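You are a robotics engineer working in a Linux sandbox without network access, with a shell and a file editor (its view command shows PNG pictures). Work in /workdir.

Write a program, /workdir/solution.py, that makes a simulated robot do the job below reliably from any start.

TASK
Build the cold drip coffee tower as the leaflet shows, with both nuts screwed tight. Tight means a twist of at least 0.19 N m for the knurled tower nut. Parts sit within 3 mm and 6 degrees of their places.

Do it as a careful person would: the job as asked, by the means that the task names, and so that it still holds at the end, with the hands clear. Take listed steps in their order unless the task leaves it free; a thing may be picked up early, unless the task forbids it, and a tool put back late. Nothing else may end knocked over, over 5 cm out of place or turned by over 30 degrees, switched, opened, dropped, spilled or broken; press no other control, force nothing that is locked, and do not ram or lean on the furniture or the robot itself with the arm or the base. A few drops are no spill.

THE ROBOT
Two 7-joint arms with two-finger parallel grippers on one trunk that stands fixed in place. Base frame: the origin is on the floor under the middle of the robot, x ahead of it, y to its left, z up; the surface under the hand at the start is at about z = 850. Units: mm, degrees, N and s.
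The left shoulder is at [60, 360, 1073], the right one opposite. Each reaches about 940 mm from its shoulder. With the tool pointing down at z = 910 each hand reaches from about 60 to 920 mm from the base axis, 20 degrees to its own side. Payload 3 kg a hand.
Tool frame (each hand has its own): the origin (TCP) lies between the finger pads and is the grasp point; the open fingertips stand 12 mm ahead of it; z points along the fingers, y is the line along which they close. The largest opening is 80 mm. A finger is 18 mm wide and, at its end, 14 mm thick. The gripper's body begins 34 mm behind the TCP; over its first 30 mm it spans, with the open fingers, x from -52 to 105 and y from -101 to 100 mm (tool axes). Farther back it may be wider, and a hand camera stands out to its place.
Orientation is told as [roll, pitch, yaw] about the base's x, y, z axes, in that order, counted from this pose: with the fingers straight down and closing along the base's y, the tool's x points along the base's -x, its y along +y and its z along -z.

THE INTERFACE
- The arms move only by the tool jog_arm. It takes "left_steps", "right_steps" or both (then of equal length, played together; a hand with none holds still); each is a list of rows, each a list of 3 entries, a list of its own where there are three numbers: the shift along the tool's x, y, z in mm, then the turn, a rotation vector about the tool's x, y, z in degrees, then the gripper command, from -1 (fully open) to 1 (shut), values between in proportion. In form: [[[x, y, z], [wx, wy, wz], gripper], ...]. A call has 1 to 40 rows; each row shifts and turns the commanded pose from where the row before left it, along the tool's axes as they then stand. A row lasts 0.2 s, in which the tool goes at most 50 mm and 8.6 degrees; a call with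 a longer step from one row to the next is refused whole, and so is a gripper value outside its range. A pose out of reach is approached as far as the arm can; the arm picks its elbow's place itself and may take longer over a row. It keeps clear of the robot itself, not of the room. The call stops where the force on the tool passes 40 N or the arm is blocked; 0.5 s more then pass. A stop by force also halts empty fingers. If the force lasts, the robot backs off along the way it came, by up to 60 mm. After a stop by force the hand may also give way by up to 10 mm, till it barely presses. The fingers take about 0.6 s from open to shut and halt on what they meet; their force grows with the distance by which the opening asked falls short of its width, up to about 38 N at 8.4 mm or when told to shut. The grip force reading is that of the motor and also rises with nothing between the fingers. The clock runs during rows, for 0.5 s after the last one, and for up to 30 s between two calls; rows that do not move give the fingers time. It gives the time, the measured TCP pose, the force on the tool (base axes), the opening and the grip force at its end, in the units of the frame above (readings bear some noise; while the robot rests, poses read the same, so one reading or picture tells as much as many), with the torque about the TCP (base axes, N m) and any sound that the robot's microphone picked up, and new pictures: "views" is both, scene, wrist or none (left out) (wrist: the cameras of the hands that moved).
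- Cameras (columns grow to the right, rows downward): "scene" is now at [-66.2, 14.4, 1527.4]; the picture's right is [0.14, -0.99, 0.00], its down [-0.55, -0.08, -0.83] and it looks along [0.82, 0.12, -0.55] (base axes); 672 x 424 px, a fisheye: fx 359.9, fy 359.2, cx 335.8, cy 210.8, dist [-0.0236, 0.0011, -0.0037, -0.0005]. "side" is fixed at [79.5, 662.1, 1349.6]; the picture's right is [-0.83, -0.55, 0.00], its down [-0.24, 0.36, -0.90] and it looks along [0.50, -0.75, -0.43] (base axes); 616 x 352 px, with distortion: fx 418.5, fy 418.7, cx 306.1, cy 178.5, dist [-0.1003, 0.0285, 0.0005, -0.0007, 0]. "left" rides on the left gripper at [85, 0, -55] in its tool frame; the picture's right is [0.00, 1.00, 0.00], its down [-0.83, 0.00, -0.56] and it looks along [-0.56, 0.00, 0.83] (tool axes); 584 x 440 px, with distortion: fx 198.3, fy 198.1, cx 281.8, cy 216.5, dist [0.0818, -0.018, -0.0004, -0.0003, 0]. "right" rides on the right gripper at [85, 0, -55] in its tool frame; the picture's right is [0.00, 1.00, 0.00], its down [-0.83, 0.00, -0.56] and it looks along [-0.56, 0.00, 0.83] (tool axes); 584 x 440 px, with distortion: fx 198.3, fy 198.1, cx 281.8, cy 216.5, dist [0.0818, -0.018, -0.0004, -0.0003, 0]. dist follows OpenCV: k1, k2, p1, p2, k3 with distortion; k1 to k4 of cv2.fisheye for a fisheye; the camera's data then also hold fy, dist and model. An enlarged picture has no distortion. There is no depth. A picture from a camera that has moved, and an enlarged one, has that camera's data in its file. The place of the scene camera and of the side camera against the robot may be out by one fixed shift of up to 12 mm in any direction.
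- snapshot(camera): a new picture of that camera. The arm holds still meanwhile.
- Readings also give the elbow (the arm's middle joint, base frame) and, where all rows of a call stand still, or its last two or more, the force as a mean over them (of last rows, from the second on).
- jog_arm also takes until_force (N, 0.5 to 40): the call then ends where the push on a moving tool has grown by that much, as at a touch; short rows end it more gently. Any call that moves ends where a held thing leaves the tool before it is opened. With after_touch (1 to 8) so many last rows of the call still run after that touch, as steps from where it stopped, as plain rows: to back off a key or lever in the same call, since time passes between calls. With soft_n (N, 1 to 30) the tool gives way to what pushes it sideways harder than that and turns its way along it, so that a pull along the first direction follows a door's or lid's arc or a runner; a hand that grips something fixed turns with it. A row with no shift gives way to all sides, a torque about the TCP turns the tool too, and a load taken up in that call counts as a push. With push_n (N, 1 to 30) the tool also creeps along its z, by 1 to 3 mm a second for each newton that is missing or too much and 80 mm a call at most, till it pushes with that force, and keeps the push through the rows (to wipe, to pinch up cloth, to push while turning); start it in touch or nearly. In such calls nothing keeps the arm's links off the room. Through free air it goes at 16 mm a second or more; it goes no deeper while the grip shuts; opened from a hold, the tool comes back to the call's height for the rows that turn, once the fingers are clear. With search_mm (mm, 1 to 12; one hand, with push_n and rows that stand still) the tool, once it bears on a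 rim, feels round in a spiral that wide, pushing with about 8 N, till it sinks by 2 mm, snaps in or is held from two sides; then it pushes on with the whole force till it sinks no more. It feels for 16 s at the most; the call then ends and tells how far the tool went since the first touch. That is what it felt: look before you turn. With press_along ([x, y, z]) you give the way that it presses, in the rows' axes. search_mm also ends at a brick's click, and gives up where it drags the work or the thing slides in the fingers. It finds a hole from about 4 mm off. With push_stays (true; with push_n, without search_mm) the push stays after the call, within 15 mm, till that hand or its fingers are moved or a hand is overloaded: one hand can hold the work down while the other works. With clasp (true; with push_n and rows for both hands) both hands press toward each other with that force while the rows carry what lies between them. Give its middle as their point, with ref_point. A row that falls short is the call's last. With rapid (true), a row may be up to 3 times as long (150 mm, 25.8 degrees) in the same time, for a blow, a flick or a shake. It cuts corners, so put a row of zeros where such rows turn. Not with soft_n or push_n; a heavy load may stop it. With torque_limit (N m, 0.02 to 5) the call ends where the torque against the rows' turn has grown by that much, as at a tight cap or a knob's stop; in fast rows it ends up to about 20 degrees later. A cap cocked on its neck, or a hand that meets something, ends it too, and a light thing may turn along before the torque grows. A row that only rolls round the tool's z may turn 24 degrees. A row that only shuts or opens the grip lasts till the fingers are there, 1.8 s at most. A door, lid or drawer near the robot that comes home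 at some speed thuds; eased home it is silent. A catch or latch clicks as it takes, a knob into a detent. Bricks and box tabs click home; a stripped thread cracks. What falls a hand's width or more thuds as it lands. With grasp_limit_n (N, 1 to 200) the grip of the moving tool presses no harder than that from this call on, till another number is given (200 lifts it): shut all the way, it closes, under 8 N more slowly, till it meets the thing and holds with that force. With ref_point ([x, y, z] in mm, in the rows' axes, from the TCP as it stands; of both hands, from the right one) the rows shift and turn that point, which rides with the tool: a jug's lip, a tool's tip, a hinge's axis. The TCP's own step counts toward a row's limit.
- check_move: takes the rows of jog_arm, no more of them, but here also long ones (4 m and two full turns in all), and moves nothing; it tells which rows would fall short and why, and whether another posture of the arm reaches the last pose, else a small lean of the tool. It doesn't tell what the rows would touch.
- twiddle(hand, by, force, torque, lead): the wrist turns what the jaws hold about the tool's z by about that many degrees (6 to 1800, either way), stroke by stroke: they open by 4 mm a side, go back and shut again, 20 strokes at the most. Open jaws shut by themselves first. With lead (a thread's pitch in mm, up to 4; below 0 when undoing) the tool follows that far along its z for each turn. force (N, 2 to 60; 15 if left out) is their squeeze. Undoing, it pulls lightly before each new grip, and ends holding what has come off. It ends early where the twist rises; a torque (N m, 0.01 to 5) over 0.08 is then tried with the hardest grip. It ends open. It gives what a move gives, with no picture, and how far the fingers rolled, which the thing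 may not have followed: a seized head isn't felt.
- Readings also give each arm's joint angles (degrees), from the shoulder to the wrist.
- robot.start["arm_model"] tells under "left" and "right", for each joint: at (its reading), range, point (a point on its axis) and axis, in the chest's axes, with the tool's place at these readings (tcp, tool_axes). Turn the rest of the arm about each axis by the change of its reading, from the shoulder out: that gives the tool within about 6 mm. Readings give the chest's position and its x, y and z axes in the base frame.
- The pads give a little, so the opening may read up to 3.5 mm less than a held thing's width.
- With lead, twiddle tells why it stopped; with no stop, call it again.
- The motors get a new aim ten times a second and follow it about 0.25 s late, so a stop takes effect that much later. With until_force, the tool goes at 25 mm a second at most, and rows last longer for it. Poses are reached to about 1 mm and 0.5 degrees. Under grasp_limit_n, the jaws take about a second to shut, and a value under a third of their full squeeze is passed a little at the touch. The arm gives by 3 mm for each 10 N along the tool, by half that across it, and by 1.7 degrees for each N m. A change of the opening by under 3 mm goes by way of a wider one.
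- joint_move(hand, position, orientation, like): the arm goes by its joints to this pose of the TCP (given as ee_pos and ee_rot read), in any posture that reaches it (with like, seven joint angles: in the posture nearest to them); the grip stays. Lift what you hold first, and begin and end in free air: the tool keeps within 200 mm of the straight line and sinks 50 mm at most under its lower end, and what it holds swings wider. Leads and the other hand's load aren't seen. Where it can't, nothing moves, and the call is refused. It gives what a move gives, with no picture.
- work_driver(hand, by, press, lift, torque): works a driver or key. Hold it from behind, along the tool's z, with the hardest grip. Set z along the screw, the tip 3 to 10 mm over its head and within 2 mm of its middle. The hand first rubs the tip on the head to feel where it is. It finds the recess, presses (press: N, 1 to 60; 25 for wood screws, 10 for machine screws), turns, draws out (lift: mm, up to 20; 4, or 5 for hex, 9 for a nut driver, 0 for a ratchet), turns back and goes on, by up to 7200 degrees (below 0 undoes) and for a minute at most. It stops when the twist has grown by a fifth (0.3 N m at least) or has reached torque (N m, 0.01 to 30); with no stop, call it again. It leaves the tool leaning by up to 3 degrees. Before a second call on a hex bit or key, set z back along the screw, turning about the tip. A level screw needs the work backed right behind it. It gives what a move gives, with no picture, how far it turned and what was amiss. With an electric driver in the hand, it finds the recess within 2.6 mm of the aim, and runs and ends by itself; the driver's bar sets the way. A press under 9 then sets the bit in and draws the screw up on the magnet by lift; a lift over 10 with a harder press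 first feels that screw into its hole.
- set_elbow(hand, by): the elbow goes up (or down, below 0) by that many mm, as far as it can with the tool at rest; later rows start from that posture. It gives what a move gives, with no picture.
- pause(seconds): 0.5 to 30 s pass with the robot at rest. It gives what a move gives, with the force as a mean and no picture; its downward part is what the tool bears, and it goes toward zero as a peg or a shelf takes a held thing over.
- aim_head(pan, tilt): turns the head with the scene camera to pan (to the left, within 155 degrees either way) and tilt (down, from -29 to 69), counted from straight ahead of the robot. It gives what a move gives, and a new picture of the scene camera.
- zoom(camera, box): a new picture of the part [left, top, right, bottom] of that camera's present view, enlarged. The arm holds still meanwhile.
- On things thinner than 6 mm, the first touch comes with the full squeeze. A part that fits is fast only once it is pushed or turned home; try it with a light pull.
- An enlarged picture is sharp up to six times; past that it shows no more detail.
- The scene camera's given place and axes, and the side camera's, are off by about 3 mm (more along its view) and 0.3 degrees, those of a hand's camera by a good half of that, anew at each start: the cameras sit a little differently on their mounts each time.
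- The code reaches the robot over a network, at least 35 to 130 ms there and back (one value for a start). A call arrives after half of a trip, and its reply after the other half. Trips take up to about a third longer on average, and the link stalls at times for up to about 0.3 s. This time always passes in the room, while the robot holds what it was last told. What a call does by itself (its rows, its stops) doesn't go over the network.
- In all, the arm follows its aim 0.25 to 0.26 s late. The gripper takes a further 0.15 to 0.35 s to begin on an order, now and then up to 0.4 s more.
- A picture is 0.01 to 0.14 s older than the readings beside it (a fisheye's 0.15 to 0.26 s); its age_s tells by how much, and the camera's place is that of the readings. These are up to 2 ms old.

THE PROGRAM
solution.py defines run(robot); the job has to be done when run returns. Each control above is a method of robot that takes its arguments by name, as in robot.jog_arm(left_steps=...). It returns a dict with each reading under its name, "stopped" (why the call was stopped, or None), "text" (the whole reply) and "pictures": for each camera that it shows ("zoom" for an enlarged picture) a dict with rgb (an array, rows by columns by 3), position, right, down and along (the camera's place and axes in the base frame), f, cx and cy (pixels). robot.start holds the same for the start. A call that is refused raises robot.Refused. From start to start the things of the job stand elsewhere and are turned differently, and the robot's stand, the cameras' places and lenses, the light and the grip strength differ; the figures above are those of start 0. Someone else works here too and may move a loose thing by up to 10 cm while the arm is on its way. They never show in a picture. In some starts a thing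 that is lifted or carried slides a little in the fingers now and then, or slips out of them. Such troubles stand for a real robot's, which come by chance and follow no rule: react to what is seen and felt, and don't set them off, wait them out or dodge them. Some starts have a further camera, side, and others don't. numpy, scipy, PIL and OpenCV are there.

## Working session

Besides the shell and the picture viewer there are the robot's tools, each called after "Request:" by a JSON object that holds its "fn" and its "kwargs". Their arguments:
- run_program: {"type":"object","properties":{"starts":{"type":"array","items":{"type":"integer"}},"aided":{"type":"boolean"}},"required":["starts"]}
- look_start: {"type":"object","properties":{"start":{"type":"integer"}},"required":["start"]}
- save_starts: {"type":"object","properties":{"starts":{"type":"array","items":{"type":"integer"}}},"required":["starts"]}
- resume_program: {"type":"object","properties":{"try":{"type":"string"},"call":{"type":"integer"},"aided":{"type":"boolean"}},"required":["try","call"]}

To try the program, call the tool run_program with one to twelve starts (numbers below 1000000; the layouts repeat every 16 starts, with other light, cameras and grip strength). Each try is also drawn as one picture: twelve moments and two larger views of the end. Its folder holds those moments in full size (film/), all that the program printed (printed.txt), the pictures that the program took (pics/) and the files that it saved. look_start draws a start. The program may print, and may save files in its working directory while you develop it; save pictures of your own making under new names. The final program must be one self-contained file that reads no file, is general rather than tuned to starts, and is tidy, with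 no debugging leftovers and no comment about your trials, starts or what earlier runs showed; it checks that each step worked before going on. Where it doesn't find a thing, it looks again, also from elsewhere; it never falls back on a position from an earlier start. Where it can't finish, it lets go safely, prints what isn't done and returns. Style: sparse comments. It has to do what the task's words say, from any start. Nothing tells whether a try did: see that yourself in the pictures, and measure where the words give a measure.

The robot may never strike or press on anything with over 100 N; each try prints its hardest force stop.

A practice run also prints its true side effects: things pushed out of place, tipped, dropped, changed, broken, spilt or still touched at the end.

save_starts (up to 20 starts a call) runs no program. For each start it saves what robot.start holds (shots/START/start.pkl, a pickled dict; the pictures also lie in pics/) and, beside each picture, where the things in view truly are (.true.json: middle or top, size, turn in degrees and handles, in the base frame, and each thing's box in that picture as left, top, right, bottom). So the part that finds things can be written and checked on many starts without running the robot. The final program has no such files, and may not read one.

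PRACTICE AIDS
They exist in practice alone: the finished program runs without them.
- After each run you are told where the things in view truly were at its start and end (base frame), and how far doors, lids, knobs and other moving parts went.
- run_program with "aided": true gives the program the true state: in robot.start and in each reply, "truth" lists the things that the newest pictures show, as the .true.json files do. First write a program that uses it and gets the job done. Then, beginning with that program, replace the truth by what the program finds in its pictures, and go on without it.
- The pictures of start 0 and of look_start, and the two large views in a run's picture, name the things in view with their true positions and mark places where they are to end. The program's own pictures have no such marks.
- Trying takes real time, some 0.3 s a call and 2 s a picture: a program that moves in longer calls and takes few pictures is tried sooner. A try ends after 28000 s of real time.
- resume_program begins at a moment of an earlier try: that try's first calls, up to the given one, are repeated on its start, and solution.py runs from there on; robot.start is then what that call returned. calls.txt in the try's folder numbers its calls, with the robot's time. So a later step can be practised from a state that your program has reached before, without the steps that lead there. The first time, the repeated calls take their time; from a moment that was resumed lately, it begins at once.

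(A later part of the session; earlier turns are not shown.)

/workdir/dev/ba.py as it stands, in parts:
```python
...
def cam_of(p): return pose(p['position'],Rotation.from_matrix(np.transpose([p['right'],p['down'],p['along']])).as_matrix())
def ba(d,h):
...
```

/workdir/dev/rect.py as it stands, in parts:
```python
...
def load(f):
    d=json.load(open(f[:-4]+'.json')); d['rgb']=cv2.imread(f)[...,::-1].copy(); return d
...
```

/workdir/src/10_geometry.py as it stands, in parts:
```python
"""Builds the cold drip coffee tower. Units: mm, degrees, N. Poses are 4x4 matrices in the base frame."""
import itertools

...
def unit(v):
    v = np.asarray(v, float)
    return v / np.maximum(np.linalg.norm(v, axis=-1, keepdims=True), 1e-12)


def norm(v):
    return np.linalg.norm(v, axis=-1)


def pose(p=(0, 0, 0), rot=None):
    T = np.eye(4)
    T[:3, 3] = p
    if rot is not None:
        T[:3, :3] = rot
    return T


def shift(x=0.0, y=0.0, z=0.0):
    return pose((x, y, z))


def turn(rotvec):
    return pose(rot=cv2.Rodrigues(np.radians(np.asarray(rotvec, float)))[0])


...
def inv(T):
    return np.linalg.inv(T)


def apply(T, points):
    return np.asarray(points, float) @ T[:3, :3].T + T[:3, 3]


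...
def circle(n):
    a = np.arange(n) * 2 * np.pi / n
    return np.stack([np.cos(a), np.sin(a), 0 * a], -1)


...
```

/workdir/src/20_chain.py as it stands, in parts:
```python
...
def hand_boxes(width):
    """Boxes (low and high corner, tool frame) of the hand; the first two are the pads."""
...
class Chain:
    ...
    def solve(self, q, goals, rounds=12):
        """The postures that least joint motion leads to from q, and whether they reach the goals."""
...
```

View /workdir/pics/s.png

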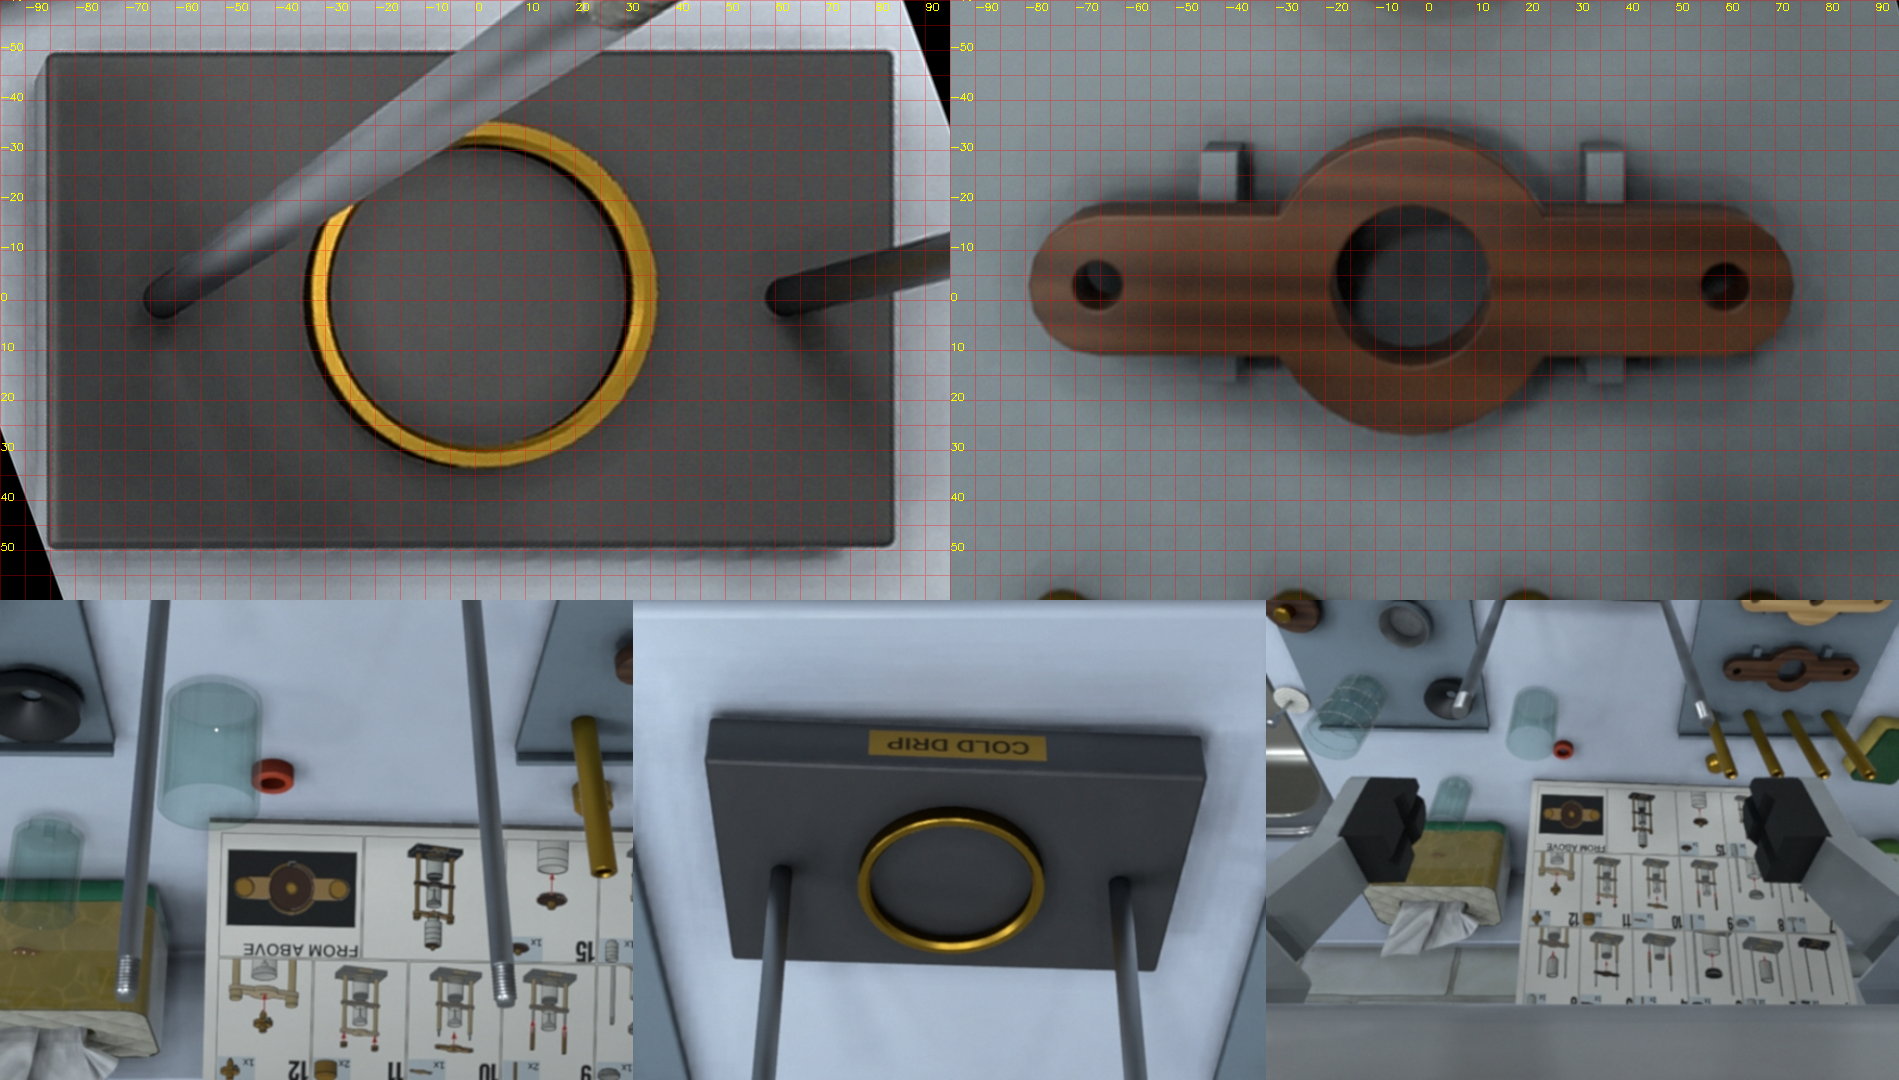

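```bash
cd /workdir; cat > /tmp/a.py <<'EOF'
exec(open('/workdir/dev/ba.py').read().split('def ba')[0])
o=[]
xs=np.arange(1000,280,-1.6); ys=np.arange(150,-560,-1.6); G=np.stack(np.broadcast_arrays(xs[:,None],ys[None],860.),-1)
for s in(2,5,8,10):
    d=pickle.load(open(f'data/c{s}.pkl','rb')); im=np.zeros(G.shape,np.uint8)
    for l in d['log']:
        if l['hand']=='right' and l['tag']=='survey1':
            p=l['pic']; c=apply(inv(cam_of(p)),G); uv=(c[...,:2]/c[...,2:]*p['f']+[p['cx'],p['cy']]).astype('f')
            cv2.remap(cv2.imdecode(p['rgb'],1),uv,None,cv2.INTER_LINEAR,im,cv2.BORDER_TRANSPARENT)
    L=np.log(cv2.GaussianBlur(im.astype('f'),(0,0),1)+4); u=L[...,0]-L[...,1]; v=L[...,1]-L[...,2]
    g=lambda a,k: np.repeat(np.clip(128+k*(a-np.median(a)),0,255)[...,None],3,2)
    o.append(np.vstack([np.clip(im*1.4,0,255),g(v-u,600),g(v+u,400)]))
cv2.imwrite('pics/s.png',np.hstack(o)[...,::-1].astype('B'))
for s in(0,1,2,3,5,8,10):
    d=pickle.load(open(f'data/c{s}.pkl','rb')); r=[]
    for l in d['log']:
        if l['tag']=='survey1':
            im=cv2.imdecode(l['pic']['rgb'],1).reshape(-1,3)[::7].astype('f'); b=im.sum(1); k=(b>np.percentile(b,65))&(b<np.percentile(b,92)); r.append(np.median(im[k],0).astype(int).tolist())
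    print(s,r)
EOF
python3 /tmp/a.py | tr -d ','
```

```text
0 [[101 104 104] [109 112 112] [106 109 112] [98 101 104] [102 106 109] [123 127 130] [117 119 119] [101 103 103] [124 131 132] [138 145 149] [121 127 132] [117 123 128] [113 120 120] [120 124 128] [126 131 135] [119 124 126]]
1 [[93 105 125] [73 83 99] [72 82 97] [82 93 109] [76 84 95] [75 85 97] [81 92 103] [93 105 121] [85 96 111] [84 94 108] [81 89 100] [80 88 98]]
2 [[111 112 112] [103 103 106] [106 107 111] [124 125 128] [128 127 126] [113 114 117] [105 110 115] [100 104 110] [103 107 116] [82 89 93] [103 108 116] [102 105 111]]
3 [[117 126 130] [107 114 121] [107 114 122] [124 131 137] [108 113 117] [116 124 132] [122 134 143] [133 145 157] [119 129 142] [87 102 112] [133 145 156] [122 132 144]]
5 [[138 147 162] [109 116 130] [114 122 137] [127 135 147] [118 122 127] [104 110 119] [112 121 138] [100 109 119] [112 121 134] [112 121 133] [122 131 143] [110 116 121]]
8 [[122 135 143] [110 120 129] [107 118 128] [139 153 162] [145 156 161] [134 146 157] [108 115 121] [101 108 114] [102 105 114] [96 102 110] [112 119 128] [128 134 138]]
10 [[138 146 151] [101 107 113] [101 106 113] [128 134 139] [102 107 111] [113 119 124] [125 132 136] [107 113 119] [106 109 117] [88 94 99] [124 132 140] [115 121 128]]
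```

View /workdir/pics/s.png

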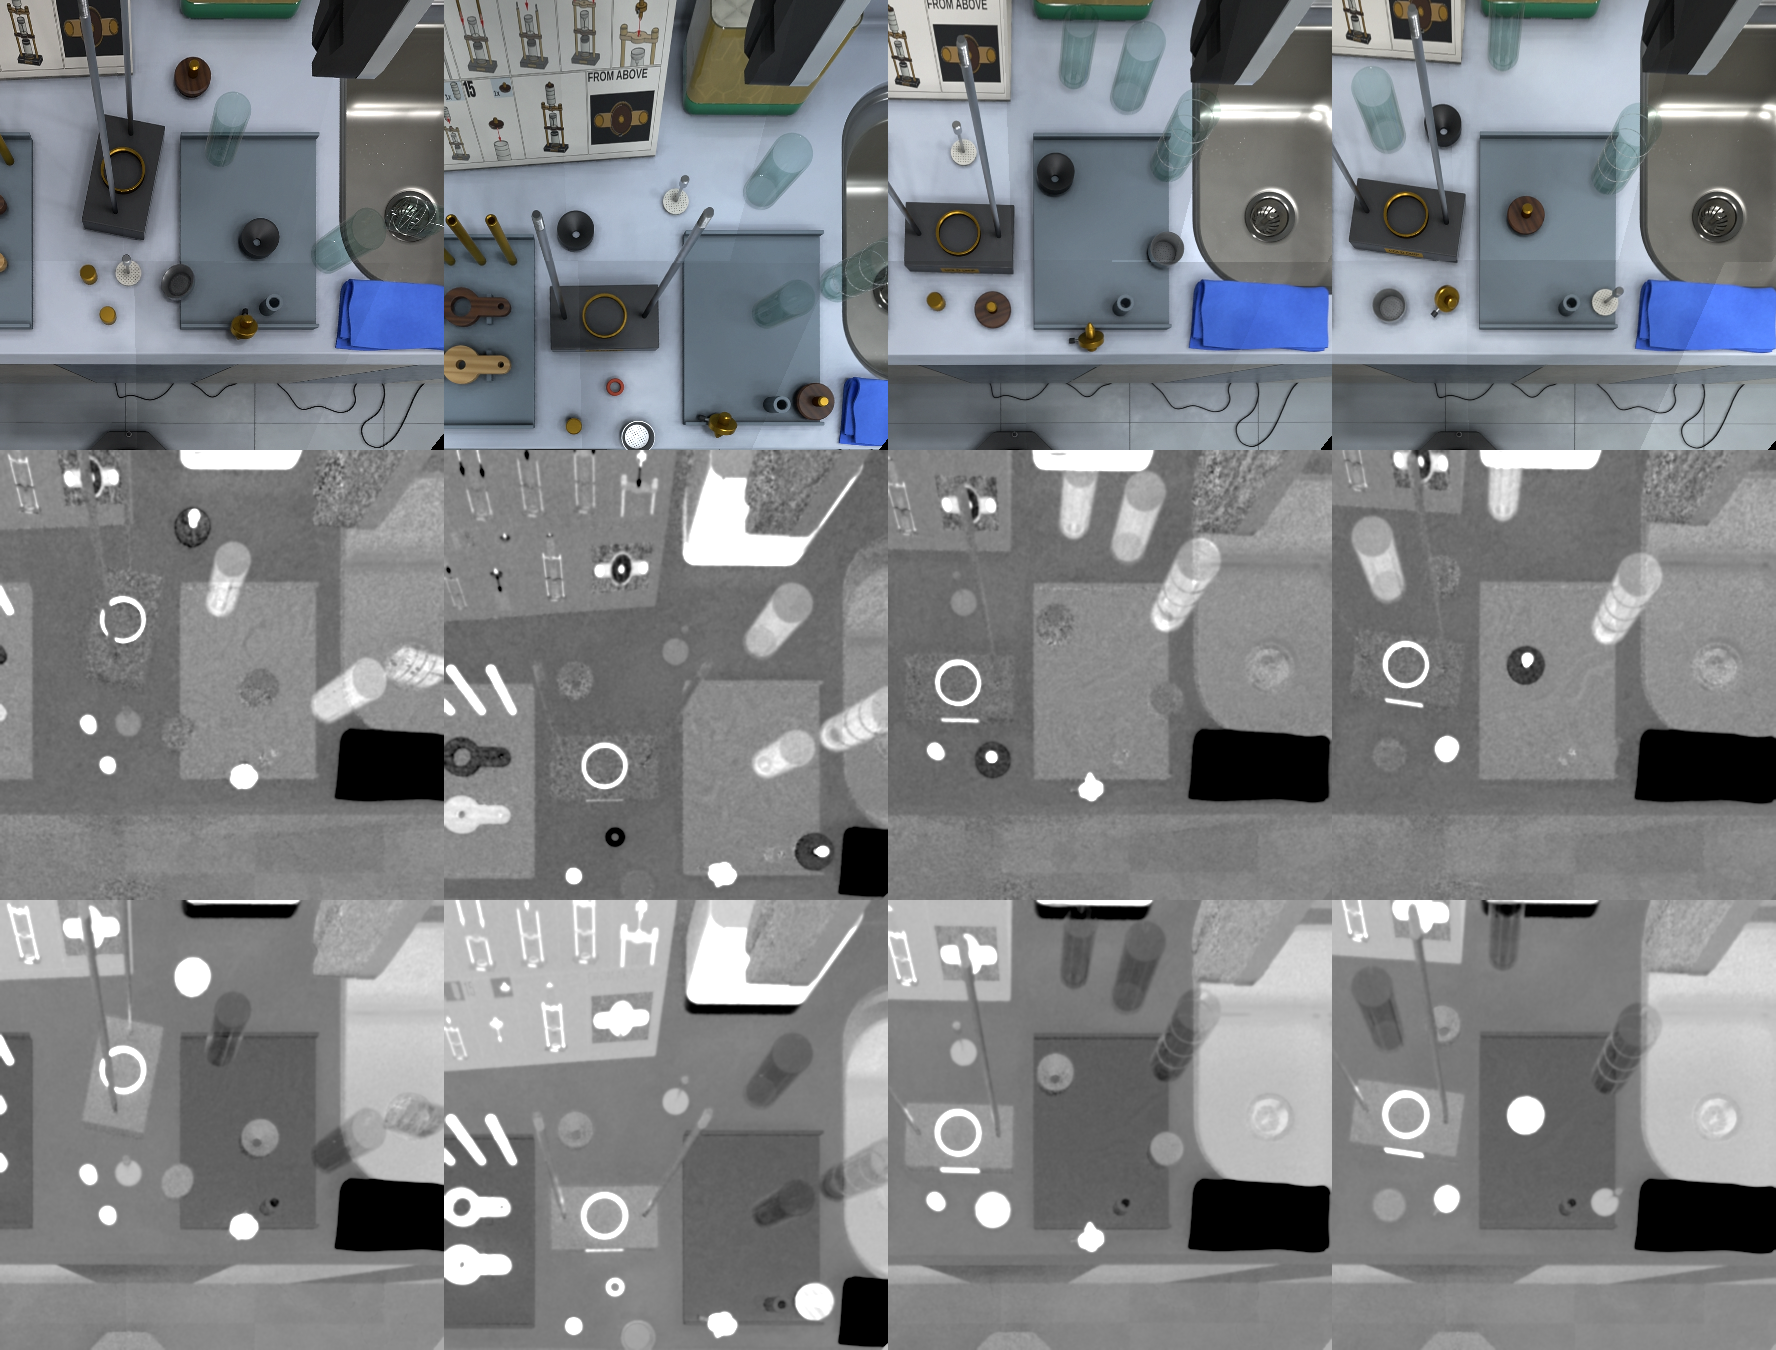

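```bash
cd /workdir; cat > src/30_shapes.py <<'EOF'
# ---------------------------------------------------------------- shapes of the parts

def along_polygon(polygon, step):
    """Evenly spread points on a closed polygon, and its direction at each."""
    sides = np.roll(polygon, -1, 0) - polygon
    ends = np.cumsum(norm(sides))
    count = max(8, int(ends[-1] / step))
    s = (np.arange(count) + 0.5) * ends[-1] / count
    i = np.searchsorted(ends, s)
    return polygon[i] + sides[i] - unit(sides[i]) * (ends[i] - s)[:, None], unit(sides[i])


def raised(points, z):
    return np.column_stack([points, np.full(len(points), float(z))])


class Stencil:
    """A filled polygon with holes, shrunk a little so that its own edge doesn't count as inside."""

    def __init__(self, polygons):
        self.low = polygons[0].min(0) - 1
        mask = np.zeros((5 * (polygons[0].max(0) + 1 - self.low)).astype(int)[::-1], np.uint8)
        cv2.fillPoly(mask, [np.rint(5 * (p - self.low)).astype(np.int32) for p in polygons], 1)
        self.mask = cv2.erode(mask, np.ones((3, 3))) > 0

    def covers(self, a, b):
        rows = np.clip(5 * (b - self.low[1]) + 0.5, 0, self.mask.shape[0] - 1).astype(int)
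        columns = np.clip(5 * (a - self.low[0]) + 0.5, 0, self.mask.shape[1] - 1).astype(int)
        return self.mask[rows, columns]


class Turned:
    """A solid of revolution about z; the profile (radius, z) runs up the outside and down the inside."""

    def __init__(self, tone, *profile):
        self.tone, self.profile = tone, np.array(profile, float)
        self.stencil = Stencil([self.profile - (self.profile[:, :1] == 0) * [1, 0]])
        self.heights = self.profile[:, 1].min(), self.profile[:, 1].max()

    def inside(self, p):
        return self.stencil.covers(np.hypot(p[..., 0], p[..., 1]), p[..., 2])

    def edges(self, eye, step):
        points, tangents = [], []
        for (r, z), (r1, z1) in zip(self.profile, np.roll(self.profile, -1, 0)):
            if r > 0:
                ring = circle(max(10, int(2 * np.pi * r / step)))
                points.append(r * ring + z * Z)
                tangents.append(ring[:, [1, 0, 2]] * (-1, 1, 0))
            if abs(z1 - z) > 2.5 and r > 0:
                cosine = (r + (r1 - r) * (eye[2] - z) / (z1 - z)) / max(np.hypot(*eye[:2]), 1e-6)
                s = (np.arange(count := 1 + int(abs(z1 - z) / step))[:, None] + 0.5) / count
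                for side in (-1, 1) if abs(cosine) < 1 else ():
                    angle = np.arctan2(eye[1], eye[0]) + side * np.arccos(cosine)
                    out = np.array([np.cos(angle), np.sin(angle), 0])
                    line = (r1 - r) * out + (z1 - z) * Z
                    points.append(r * out + z * Z + s * line)
                    tangents.append(np.tile(unit(line), (count, 1)))
        return np.vstack(points), np.vstack(tangents)

    def skin(self, step):
        spots = np.vstack([along_polygon(self.profile, step)[0], self.profile])
        return np.vstack([r * circle(max(4, int(2 * np.pi * r / step))) + z * Z for r, z in spots if r > 0])


class Plate:
    """An outline with holes, drawn out from one height to another."""

    def __init__(self, tone, heights, *polygons):
        self.tone, self.heights, self.polygons = tone, heights, [np.array(p, float) for p in polygons]
        self.stencil = Stencil(self.polygons)

    def inside(self, p):
        low, high = self.heights
        return self.stencil.covers(p[..., 0], p[..., 1]) & (p[..., 2] > low + 0.2) & (p[..., 2] < high - 0.2)

    def edges(self, eye, step):
        points, tangents = map(np.vstack, zip(*(along_polygon(p, step) for p in self.polygons)))
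        return np.vstack([raised(points, z) for z in self.heights]), np.tile(raised(tangents, 0), (2, 1))

    def skin(self, step):
        low, high = self.polygons[0].min(0), self.polygons[0].max(0)
        grid = np.mgrid[low[0] + step / 2:high[0]:step, low[1] + step / 2:high[1]:step].reshape(2, -1)
        return np.vstack([self.edges(None, step)[0], raised(grid.T[self.stencil.covers(*grid)], self.heights[1])])


class Shape:
    """A rigid thing made of solids, each given alone or with its pose."""

    def __init__(self, *solids):
        self.solids = [s if isinstance(s, tuple) else (s, np.eye(4)) for s in solids]
        skins = [apply(T, s.skin(5)) for s, T in self.solids]
        self.skin = np.vstack(skins)
        self.tones = np.repeat([s.tone for s, _ in self.solids], [len(s) for s in skins])
        self.height, self.radius = self.skin[:, 2].max(), norm(self.skin[:, :2]).max()
        self.middle = self.height / 2 * Z
        self.size = norm(self.skin - self.middle).max()

    def placed(self, T):
        return [(s, T @ own) for s, own in self.solids]

    def hides(self, points, eye):
        """Which of the points (own frame) it hides from the eye."""
        ray = unit(eye - points)
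        first = np.maximum(((self.middle - points) * ray).sum(1) - self.size, 0)
        steps = first[:, None] + np.r_[0.7, 1.3, 2.2, 3.5, np.arange(5, 2 * self.size, 2 + self.size / 35)]
        probes = points[:, None] + ray[:, None] * steps[..., None]
        hit = np.zeros(steps.shape, bool)
        for solid, T in self.solids:
            if solid.tone != 'glass':
                height = probes @ T[:3, 2] - T[:3, 3] @ T[:3, 2]
                near = (height > solid.heights[0]) & (height < solid.heights[1])
                hit[near] |= solid.inside((probes[near] - T[:3, 3]) @ T[:3, :3])
        return hit.any(1)

    def edges(self, eye, step):
        """Points on the edges and outlines that the eye (own frame) sees, and their directions."""
        found = [(T, *s.edges(apply(inv(T), eye), step)) for s, T in self.solids]
        points = np.vstack([apply(T, p) for T, p, _ in found])
        tangents = np.vstack([t @ T[:3, :3].T for T, _, t in found])
        shown = ~self.hides(points, eye)
        return points[shown], tangents[shown]


def arc(x, radius, first=0, last=345):
    a = np.radians(np.linspace(first, last, 1 + int((last - first) / 10)))
    return np.column_stack([x + radius * np.cos(a), radius * np.sin(a)])


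def shelf(tone, hole):
    half = np.vstack([arc(ROD_X, 14, -90, 90), arc(0, 30, 27.8, 152.2)])
    return Shape(Plate(tone, (0, 10), np.vstack([half, -half]), arc(0, hole), arc(ROD_X, 4.8), arc(-ROD_X, 4.8)))


ROD_X, ROD_TOP, DECK = 62, 257, 20
ROD = Turned('steel', (0, DECK), (4, DECK), (4, ROD_TOP - 1.5), (2.5, ROD_TOP), (0, ROD_TOP))
BASE = Shape(Plate('black', (0, DECK), [(85, 50), (-85, 50), (-85, -50), (85, -50)]),
             Turned('brass', (30.3, DECK), (34, DECK), (34, DECK + 4), (30.3, DECK + 4)),
             (ROD, shift(ROD_X)), (ROD, shift(-ROD_X)))
NAME_PLATE = np.array([(x, -50, z) for x in range(-27, 28, 3) for z in (6, 10, 14)], float)
CARAFE = Shape(Turned('glass', (0, 0), (29, 0), (29, 72), (26, 72), (26, 4), (0, 4)))
FUNNEL = Shape(Turned('black', (5, 0), (25.3, 0), (25.3, 7), (29.5, 7), (29.5, 16), (28, 16), (5, 3)))
COLUMN = Shape(Turned('brass', (5.7, 0), (7.3, 0), (7.3, 100), (5.7, 100), (4.5, 98.8), (4.5, 1.2)))
DARK_SHELF, PALE_SHELF = shelf('walnut', 16), shelf('beech', 7.5)
GLASS = Shape(Turned('glass', (3.5, 0), (15, 0), (15, 10), (25, 10), (25, 72), (22, 72), (22, 14), (3.5, 14)))
FILTER = Shape(Turned('cream', (0, 0), (21, 0), (21, 4), (0, 4)),
               Turned('steel', (0, 4), (2.5, 4), (2.5, 38.5), (6, 38.5), (6, 48), (5, 49), (0, 49)))
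SPREADER = Shape(Turned('steel', (0, 0), (21.3, 0), (21.3, 7), (26.5, 7), (26.5, 16), (25.5, 16), (17, 3), (0, 3)))
NUT = Shape(Turned('brass', (4.5, 0), (12.7, 0), (12.7, 16.5), (11, 18.5), (0, 18.5), (0, 16), (4.5, 16)))
VALVE_BODY = Turned('brass', (0, 0), (2, 0), (6.6, 8), (6.6, 24.5), (20, 24.5), (20, 33.5), (19, 34.5), (8, 34.5),
                    (8, 47), (7, 48), (0, 48))
VALVE = Shape(VALVE_BODY, (Turned('black', (0, 20), (2.3, 20), (2.3, 26), (4.6, 26), (4.6, 35), (0, 35)),
                           shift(z=29.5) @ turn(90 * X)))
BUNG = Shape(Turned('red', (8.4, 0), (13.7, 0), (13.7, 11), (12.7, 12), (8.4, 12)))
TANK = Shape(Turned('glass', (14.2, 0), (19, 0), (19, 12), (29, 12), (29, 30), (29, 46), (29, 62), (29, 78), (29, 92),
                    (26, 92), (26, 16), (14.2, 16)))
LID = Shape(Turned('walnut', (0, 0), (25.3, 0), (25.3, 7), (29.5, 7), (29.5, 11), (27.5, 13), (0, 13)),
            Turned('brass', (0, 13), (7.5, 13), (7.5, 25.5), (6, 27), (0, 27)))
HOLDER = Shape(Turned('tray', (7.5, 0), (12, 0), (12, 25), (7.5, 25)))


EOF
sed -i 's/^import itertools$/import itertools\nfrom functools import cached_property/' src/10_geometry.py
cat > src/40_vision.py <<'EOF'
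# ---------------------------------------------------------------- pictures

# Ranges of lightness, warmth and greenness (log units, against the counter).
TONES = {}


def hues(rgb):
    r, g, b = np.moveaxis(np.log(cv2.GaussianBlur(rgb.astype('f'), (0, 0), 0.8) + 4), -1, 0)
    return np.dstack([(r + g + b) / 3, r - b, 2 * g - r - b])


def sample(image, uv):
    """The image at the pixels uv (..., 2); zero outside."""
    flat = np.zeros((-(-uv[..., 0].size // 1024) * 1024 or 1024, 2), 'f')
    flat[:uv[..., 0].size] = uv.reshape(-1, 2)
    values = cv2.remap(image, flat.reshape(-1, 1024, 2), None, cv2.INTER_LINEAR)
    return values.reshape(len(flat), *image.shape[2:])[:uv[..., 0].size].reshape(uv.shape[:-1] + image.shape[2:])


class View:
    """A picture without distortion, with its camera's pose and the hand that is in it."""

    def __init__(self, rgb, camera, f, centre, tool, width, cast):
        self.rgb, self.camera, self.f, self.centre = rgb, camera, f, np.array(centre)
        self.tool, self.width, self.cast = tool, width, cast
        self.cache = {}

    @property
    def eye(self):
        return self.camera[:3, 3]

    def project(self, points):
        p = (points - self.eye) @ self.camera[:3, :3]
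        return p[..., :2] / np.maximum(p[..., 2:], 1) * self.f + self.centre

    def scale(self, point):
        """Pixels per mm there."""
        return self.f / max((point - self.eye) @ self.camera[:3, 2], 20)

    def sees(self, points):
        """Which points are in the picture and not behind the hand."""
        shown = sample(self.filled, self.project(points)) > 0
        eye = apply(inv(self.tool), self.eye)
        rays = apply(inv(self.tool), points[shown]) - eye + 1e-9
        free = np.ones(len(rays), bool)
        for low, high in hand_boxes(self.width)[:7]:
            a, b = (low - eye) / rays, (high - eye) / rays
            enter, leave = np.minimum(a, b).max(1), np.maximum(a, b).min(1)
            free &= (enter > leave) | (enter > 0.995) | (leave < 0)
        shown[shown] = free
        return shown

    @cached_property
    def filled(self):
        return cv2.erode(cv2.dilate(self.rgb.any(2).astype('B'), np.ones((5, 5))), np.ones((11, 11)), borderValue=0)

    @cached_property
    def colour(self):
        colour = hues(self.rgb)
        return colour - np.float32([np.percentile(colour[self.filled > 0][::7, 0], 80), *self.cast])

    def tone(self, name):
        if name not in self.cache:
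            low, high = np.transpose(TONES[name])
            smooth = cv2.GaussianBlur(self.colour, (0, 0), 1.2)
            self.cache[name] = ((smooth > low) & (smooth < high)).all(2).astype('B')
        return self.cache[name]

    @cached_property
    def edges(self):
        """Edge strength (0 to 1 whatever the contrast) times the cosine and sine of twice the edge's angle."""
        r, g, b = np.moveaxis(np.log(self.rgb.astype('f') + 20), -1, 0)
        xx = yy = xy = 0
        for channel, blur in (((r + g + b) / 3, 0.8), (0.8 * (r - b), 1.1), (0.8 * (2 * g - r - b), 1.3)):
            dy, dx = np.gradient(cv2.GaussianBlur(channel, (0, 0), blur))
            xx, yy, xy = xx + dx * dx, yy + dy * dy, xy + dx * dy
        slope = np.sqrt(xx + yy)
        ridge = np.maximum(slope - 0.7 * cv2.GaussianBlur(slope, (0, 0), 2.5), 0)
        grain = np.percentile(slope[self.filled > 0][::7], 30)
        strength = self.filled * ridge / (cv2.dilate(ridge, np.ones((5, 5))) + 1.2 * grain + 1e-3)
        return (np.dstack([xx - yy, 2 * xy]) * (strength / (xx + yy + 1e-12))[..., None]).astype('f')

    def soft_edges(self, pixels):
        level = int(np.clip(round(2 * np.log2(pixels)), 0, 8))
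        if level not in self.cache:
            self.cache[level] = cv2.GaussianBlur(self.edges, (0, 0), 2 ** (level / 2)) * 2 ** (level / 2)
        return self.cache[level]


# ---------------------------------------------------------------- fitting shapes to pictures

def nudged(T, frame, twist):
    """T shifted and turned by the twist, about the frame's origin and along its axes."""
    return frame @ pose(twist[:3]) @ turn(twist[3:]) @ inv(frame) @ T


class Outline:
    """A shape's edges as one view should show them."""

    def __init__(self, shape, T, view, step, screens=()):
        points, tangents = shape.edges(apply(inv(T), view.eye), step)
        points, tangents = apply(T, points), tangents @ T[:3, :3].T
        shown = view.sees(points)
        for other, at in screens:
            shown &= ~other.hides(apply(inv(at), points), apply(inv(at), view.eye))
        self.view, self.points, self.share = view, points[shown], shown.mean()
        self.uv = view.project(self.points)
        self.normals = unit(view.project(self.points + 0.1 * tangents[shown]) - self.uv)[:, ::-1] * (1, -1)
        nx, ny = self.normals.T
        self.doubled = np.column_stack([nx * nx - ny * ny, 2 * nx * ny]).astype('f')
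        self.scale = view.scale(self.points.mean(0)) if shown.any() else 1

    def flow(self, frame):
        """Pixels moved (points by 2 by 6) per mm and degree of a twist."""
        axes = frame[:3, :3].T
        moves = np.concatenate([np.broadcast_to(axes, (len(self.points), 3, 3)),
                                np.radians(np.cross(axes, self.points[:, None] - frame[:3, 3]))], 1)
        return 10 * (self.view.project(self.points[:, None] + 0.1 * moves) - self.uv[:, None]).transpose(0, 2, 1)

    def evidence(self, offsets):
        field = sample(self.view.edges, self.uv[:, None] + offsets[:, None] * self.normals[:, None])
        strength = norm(field) + 1e-6
        return strength * np.maximum((field * self.doubled[:, None]).sum(-1) / strength, 0) ** 4

    def support(self, slack=0.3):
        return self.evidence(np.linspace(-1, 1, 5) * (0.7 + slack * self.scale)).max(1, initial=0)


def outlines(shape, T, views, step, screens=()):
    middle = apply(T, shape.middle)
    near = [v for v in views if (np.abs(v.project(middle) - np.divide(v.rgb.shape[1::-1], 2))
                                 < np.divide(v.rgb.shape[1::-1], 2) + 1.5 * shape.size * v.scale(middle)).all()]
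    return [o for o in (Outline(shape, T, v, step, screens) for v in near) if len(o.points) > 12]


def pull(lines, flows, reach, spread, offset):
    """The step of the unknowns that draws the outlines onto the edges within reach (mm)."""
    terms = []
    for line, flow in zip(lines, flows):
        width = max(reach * line.scale, 0.9)
        offsets = np.linspace(-3, 3, int(np.clip(6 * width, 11, 61))) * width
        terms.append((np.einsum('nk,nkj->nj', line.normals, flow), offsets, line.evidence(offsets) ** 2, width))
    stiffness = np.diag(1 / np.square(spread))
    step = np.zeros(len(spread))
    for _ in range(5):
        A, b = stiffness.copy(), -stiffness @ offset
        for J, offsets, evidence, width in terms:
            weight = evidence * np.exp(-0.5 * ((offsets - (J @ step)[:, None]) / width) ** 2)
            target = weight @ offsets / (weight.sum(1) + 1e-9)
            trust = weight.max(1) / (weight.max(1) + 0.1) / (4 * width ** 2)
            A += (J.T * trust) @ J
            b += (J.T * trust) @ target
        step = np.linalg.solve(A, b)
    return step


def polish(shape, T, views, spread, frame=None, screens=(), reaches=(1.5, 0.8, 0.4, 0.2)):
    """The pose near T that fits best; spread is how far (mm and degrees along the frame's axes) T may be out."""
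    frame = pose(apply(T, shape.middle)) if frame is None else frame
    twist = np.zeros(6)
    for reach in reaches:
        lines = outlines(shape, nudged(T, frame, twist), views, 1.2 + shape.size / 30, screens)
        twist += pull(lines, [line.flow(frame) for line in lines], reach, spread, twist)
    return nudged(T, frame, twist)


def seek(shape, T, views, spread, frame=None, screens=(), blurs=(2.5, 1.5, 0.8), tries=600):
    """A wider search by ever closer random trials. Gives the pose and a rough measure of its fit."""
    frame = pose(apply(T, shape.middle)) if frame is None else frame
    random, twist, scatter, best = np.random.default_rng(0), np.zeros(6), np.array(spread, float), 0
    for blur in blurs:
        lines = outlines(shape, nudged(T, frame, twist), views, 3 + shape.size / 15, screens)
        if not lines:
            return T, 0
        flows = [line.flow(frame).reshape(-1, 6).T.astype('f') for line in lines]
        steps = np.zeros((1, 6))
        for _ in range(2):
            steps = np.vstack([steps, steps[random.integers(len(steps), size=tries // 2)]
                               + random.normal(size=(tries // 2, 6)) * scatter])
            fits = sum(sample(line.view.soft_edges(blur * line.scale),
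                              line.uv.astype('f') + (steps.astype('f') @ flow).reshape(len(steps), -1, 2))
                       .reshape(len(steps), -1) @ line.doubled.ravel() for line, flow in zip(lines, flows))
            fits = fits / sum(len(line.points) for line in lines)
            order = np.argsort(0.003 * (((twist + steps) / spread) ** 2).sum(1) - fits)[:6]
            steps, best, scatter = steps[order], fits[order[0]], 0.62 * scatter
        twist += steps[0]
    return nudged(T, frame, twist), best


def edge_match(shape, T, views, screens=(), slack=0.3):
    lines = outlines(shape, T, views, 1.2 + shape.size / 30, screens)
    if not lines:
        return 0
    return np.concatenate([line.support(slack) for line in lines]).mean() * min(1, 4 * sum(o.share for o in lines))


def tone_match(shape, T, views, screens=()):
    """The share of the shape's skin that shows in its own colour."""
    votes = [np.zeros(3)]
    for view in views:
        points = apply(T, shape.skin + 0.08 * (shape.middle - shape.skin) * (shape.size < 70))
        shown = view.sees(points)
        for other, at in ((shape, T), *screens):
            shown[shown] = ~other.hides(apply(inv(at) @ T, shape.skin[shown]), apply(inv(at), view.eye))
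        votes += [sample(view.tone(t), view.project(points[shown & (shape.tones == t)])) for t in set(shape.tones)]
    return np.concatenate(votes).mean()


def top_view(views, level):
    """Pictures taken from one place, joined into one that looks straight down."""
    eye, grain = views[0].eye, 0.9
    low, high = np.array([230, eye[1] - 520]), np.array([1060, eye[1] + 520])
    x, y = np.mgrid[high[0]:low[0]:-grain, high[1]:low[1]:-grain]
    ground, joined = np.dstack([x, y, np.full_like(x, level)]), np.zeros(x.shape + (3,), 'f')
    for view in sorted(views, key=lambda v: v.f):
        uv = view.project(ground).astype('f')
        inside = cv2.remap(view.filled, uv, None, cv2.INTER_NEAREST) > 0
        tile = cv2.remap(view.rgb.astype('f'), uv, None, cv2.INTER_LINEAR) + 0.01
        shared = inside & (joined[..., 1] > 0)
        gain = np.median(joined[shared] / tile[shared]) if shared.sum() > 200 else 1
        joined[inside] = gain * tile[inside]
    camera = pose(eye, np.column_stack([-Y, -X, -Z]))
    return View(joined, camera, (eye[2] - level) / grain, (high - eye[:2])[::-1] / grain, views[0].tool,
                views[0].width, views[0].cast)


def counter_cast(views):
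    """Warmth and greenness of the counter: the commonest colour among the light pixels."""
    pixels = []
    for view in views:
        colour = cv2.blur(hues(view.rgb), (5, 5))[view.filled > 0][::11]
        pixels.append(colour[colour[:, 0] > np.percentile(colour[:, 0], 55), 1:])
    pixels = np.vstack(pixels)
    counts = np.histogram2d(*pixels.T, bins=120, range=[(-0.6, 0.6)] * 2)[0]
    cast = np.array(np.unravel_index(cv2.GaussianBlur(counts, (0, 0), 1.5).argmax(), counts.shape)) / 100 - 0.595
    return np.median(pixels[norm(pixels - cast) < 0.04], 0)


EOF
cat > dev/off.py <<'EOF'
import glob,pickle,time,sys
for f in sorted(glob.glob('/workdir/src/*.py')): exec(compile(open(f).read(),f,'exec'))
def cam_of(p): return pose(p['position'],Rotation.from_matrix(np.transpose([p['right'],p['down'],p['along']])).as_matrix())
def mkview(l,cast=(0,0)):
    p=l['pic']; return View(cv2.imdecode(p['rgb'],1),cam_of(p),p['f'],(p['cx'],p['cy']),l['tool'],80,cast)
def survey(s):
    d=pickle.load(open(f'/workdir/data/c{s}.pkl','rb')); V=[]; d['cast']={}
    for h in('left','right'):
        v=[top_view([mkview(l) for l in d['log'] if l['hand']==h and l['tag']==f'survey{k}'],850) for k in range(3)]
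        d['cast'][h]=c=counter_cast(v)
        for x in v: x.cast=c
        V+=v
    return d,V
SH={'tower base':BASE,'glass carafe':CARAFE,'carafe funnel':FUNNEL,'brass column':COLUMN,'dark shelf':DARK_SHELF,'pale shelf':PALE_SHELF,'grounds glass':GLASS,'filter disc':FILTER,'drip spreader':SPREADER,'drip valve':VALVE,'tank bung':BUNG,'water tank':TANK,'tank lid':LID}
def truth_pose(t): return shift(t['centre'][0],t['centre'][1],t['foot_top_z'][0])@turn([0,0,t['yaw']])@(shift(0,7.5) if 'valve' in t['name'] else np.eye(4))
def draw(view,items,crop=None,size=300,gain=1.5,step=2):
    im=np.clip(view.rgb*gain,0,255).astype('B')
    if crop is None: k=size/im.shape[1]; o=np.zeros(2); hh=int(im.shape[0]*k)
    else:
        r=crop[1]*view.scale(crop[0]); o=view.project(crop[0])-r; k=size/2/r; hh=size
    im=cv2.warpAffine(im,np.array([[k,0,-o[0]*k],[0,k,-o[1]*k]]),(size,hh),flags=cv2.INTER_CUBIC)
    for sh,T in items:
        L=Outline(sh,T,view,step)
        for p,s in zip((L.uv-o)*k,L.support()): cv2.circle(im,(int(p[0]*8),int(p[1]*8)),7,(0,255,0) if s>.3 else (255,0,0),-1,cv2.LINE_AA,3)
    return im
def grid(ims,cols,out='/workdir/pics/s.png'):
    h=max(i.shape[0] for i in ims); w=max(i.shape[1] for i in ims); W=np.zeros((-(-len(ims)//cols)*h,cols*w,3),'B')
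    for k,i in enumerate(ims): W[k//cols*h:k//cols*h+i.shape[0],k%cols*w:k%cols*w+i.shape[1]]=i
    cv2.imwrite(out,W[...,::-1])
np.set_printoptions(suppress=True,linewidth=200,precision=2)
EOF
cat > /tmp/a.py <<'EOF'
exec(open('/workdir/dev/off.py').read())
R={}
for s in(0,1,3,4,5,7,8,10,12,13):
    d,V=survey(s); print(s,d['cast'])
    for t in d['truth']:
        if t['tilt']>2: continue
        sh=SH[t['name']]; T=truth_pose(t)
        for v in V:
            P=apply(T,sh.skin*[.85,.85,1] if sh.size<70 else sh.skin*[.97,.9,1]); ok=v.sees(P)&~sh.hides(sh.skin,apply(inv(T),v.eye))
            for tone in set(sh.tones):
                k=ok&(sh.tones==tone)
                if k.sum()>15: R.setdefault((t['name'],tone),[]).append(np.percentile(sample(cv2.GaussianBlur(v.colour,(0,0),1.2),v.project(P[k])),[25,50,75],0))
        if t['name']=='pale shelf':
            for nm,o in(('tray',(-55,-20,-15)),('counter',(-80,180,-23)),('counter2',(280,-100,-23)),('sink',(200,-680,-23)),('paper',(352,-60,-15))):
                P=np.array(t['centre'])+o+np.random.uniform(-8,8,(50,3))*[1,3,0]
                for v in V:
                    if v.sees(P).all(): R.setdefault((nm,''),[]).append(np.percentile(sample(v.colour,v.project(P)),[25,50,75],0))
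for k,a in R.items():
    a=np.array(a); print(k[0],k[1],' | '.join('%.2f %.2f %.2f %.2f %.2f'%(np.percentile(a[:,0,c],8),*np.percentile(a[:,1,c],[5,50,95]),np.percentile(a[:,2,c],92)) for c in range(3)))
EOF
time python3 /tmp/a.py
```

```text
0 {'left': array([-0.06,  0.  ], dtype=float32), 'right': array([-0.09,  0.01], dtype=float32)}
1 {'left': array([-0.28, -0.04], dtype=float32), 'right': array([-0.25, -0.03], dtype=float32)}
3 {'left': array([-0.12,  0.01], dtype=float32), 'right': array([-0.18, -0.01], dtype=float32)}
4 {'left': array([-0.27,  0.01], dtype=float32), 'right': array([-0.16, -0.04], dtype=float32)}
5 {'left': array([-0.17, -0.04], dtype=float32), 'right': array([-0.17, -0.02], dtype=float32)}
7 {'left': array([-0.1 , -0.03], dtype=float32), 'right': array([-0.18, -0.01], dtype=float32)}
8 {'left': array([-0.17,  0.01], dtype=float32), 'right': array([-0.13, -0.02], dtype=float32)}
10 {'left': array([-0.11, -0.  ], dtype=float32), 'right': array([-0.12, -0.01], dtype=float32)}
12 {'left': array([-0.21, -0.01], dtype=float32), 'right': array([-0.19, -0.01], dtype=float32)}
13 {'left': array([-0.3 , -0.02], dtype=float32), 'right': array([-0.23, -0.04], dtype=float32)}
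tower base black -1.19 -1.15 -0.99 -0.75 -0.71 | 0.04 0.05 0.07 0.08 0.09 | -0.00 0.00 0.01 0.02 0.03
tower base brass -1.98 -1.55 -1.28 -1.00 -0.85 | 0.09 0.11 0.47 0.90 1.19 | 0.01 0.02 0.16 0.44 0.64
tower base steel -1.39 -1.05 -0.57 -0.49 -0.25 | -0.03 -0.01 0.01 0.02 0.07 | -0.00 0.00 0.01 0.01 0.03
glass carafe glass -0.42 -0.41 -0.26 -0.15 -0.08 | -0.10 -0.09 -0.07 -0.04 -0.03 | 0.06 0.09 0.13 0.15 0.18
carafe funnel black -1.62 -1.55 -1.38 -1.11 -0.86 | -0.01 0.01 0.04 0.06 0.07 | 0.00 0.01 0.02 0.03 0.05
brass column brass -1.49 -1.37 -1.22 -0.97 -0.69 | 0.03 0.35 1.13 1.31 1.49 | 0.07 0.20 0.66 0.79 0.95
dark shelf walnut -1.41 -1.29 -1.17 -0.92 -0.83 | 0.23 0.36 0.56 0.63 0.69 | -0.09 -0.08 -0.06 -0.05 -0.03
pale shelf beech -0.72 -0.46 -0.37 -0.26 -0.22 | 0.55 0.58 0.68 0.71 0.75 | 0.13 0.14 0.19 0.21 0.22
tray  -0.53 -0.53 -0.34 -0.27 -0.28 | -0.08 -0.08 -0.06 -0.04 -0.04 | 0.04 0.05 0.05 0.06 0.07
counter  -0.57 -0.26 0.00 0.08 0.08 | -0.01 -0.01 -0.01 0.01 0.25 | -0.19 -0.03 -0.00 0.00 0.01
counter2  -0.82 -0.75 -0.01 0.06 0.07 | -0.00 0.00 0.01 0.65 0.97 | -0.39 -0.17 -0.00 0.04 0.04
sink  -0.62 -0.48 -0.39 -0.11 -0.15 | 0.16 0.16 0.18 0.20 0.20 | 0.05 0.05 0.06 0.07 0.08
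paper  -0.80 -0.28 0.00 0.11 0.12 | -0.00 0.02 0.16 0.17 0.18 | -0.01 0.00 0.05 0.05 0.06
grounds glass glass -0.63 -0.58 -0.39 -0.21 -0.11 | -0.14 -0.13 -0.08 -0.05 -0.03 | 0.09 0.10 0.16 0.19 0.21
filter disc cream -0.23 -0.16 0.06 0.17 0.19 | 0.10 0.12 0.16 0.17 0.17 | 0.03 0.05 0.05 0.06 0.07
filter disc steel -0.50 -0.43 -0.27 -0.08 0.05 | -0.01 0.04 0.07 0.13 0.15 | 0.00 0.01 0.03 0.05 0.06
drip spreader steel -0.99 -0.90 -0.71 -0.20 0.03 | 0.01 0.05 0.08 0.09 0.10 | 0.01 0.02 0.02 0.03 0.04
drip valve black -1.26 -1.09 -0.87 -0.43 -0.23 | -0.05 0.02 0.05 0.15 0.47 | 0.01 0.03 0.05 0.10 0.24
drip valve brass -1.26 -1.21 -0.83 -0.28 -0.16 | 1.15 1.33 1.41 1.52 1.60 | 0.67 0.75 0.84 0.91 0.98
tank bung red -1.40 -1.08 -0.89 -0.73 -0.62 | 0.29 0.71 1.12 1.27 1.38 | -0.57 -0.53 -0.49 -0.38 -0.17
water tank glass -0.72 -0.64 -0.36 -0.20 -0.12 | -0.14 -0.11 -0.08 -0.03 0.04 | 0.09 0.11 0.16 0.17 0.20
tank lid walnut -1.36 -1.28 -1.09 -0.91 -0.85 | 0.34 0.39 0.53 0.66 0.70 | -0.09 -0.08 -0.08 -0.06 -0.05
tank lid brass -1.98 -1.37 -1.13 -0.82 -0.58 | 0.72 1.05 1.36 1.41 1.59 | -0.02 0.28 0.64 0.75 0.86
real	0m36.386s
user	0m35.745s
sys	0m2.459s
```

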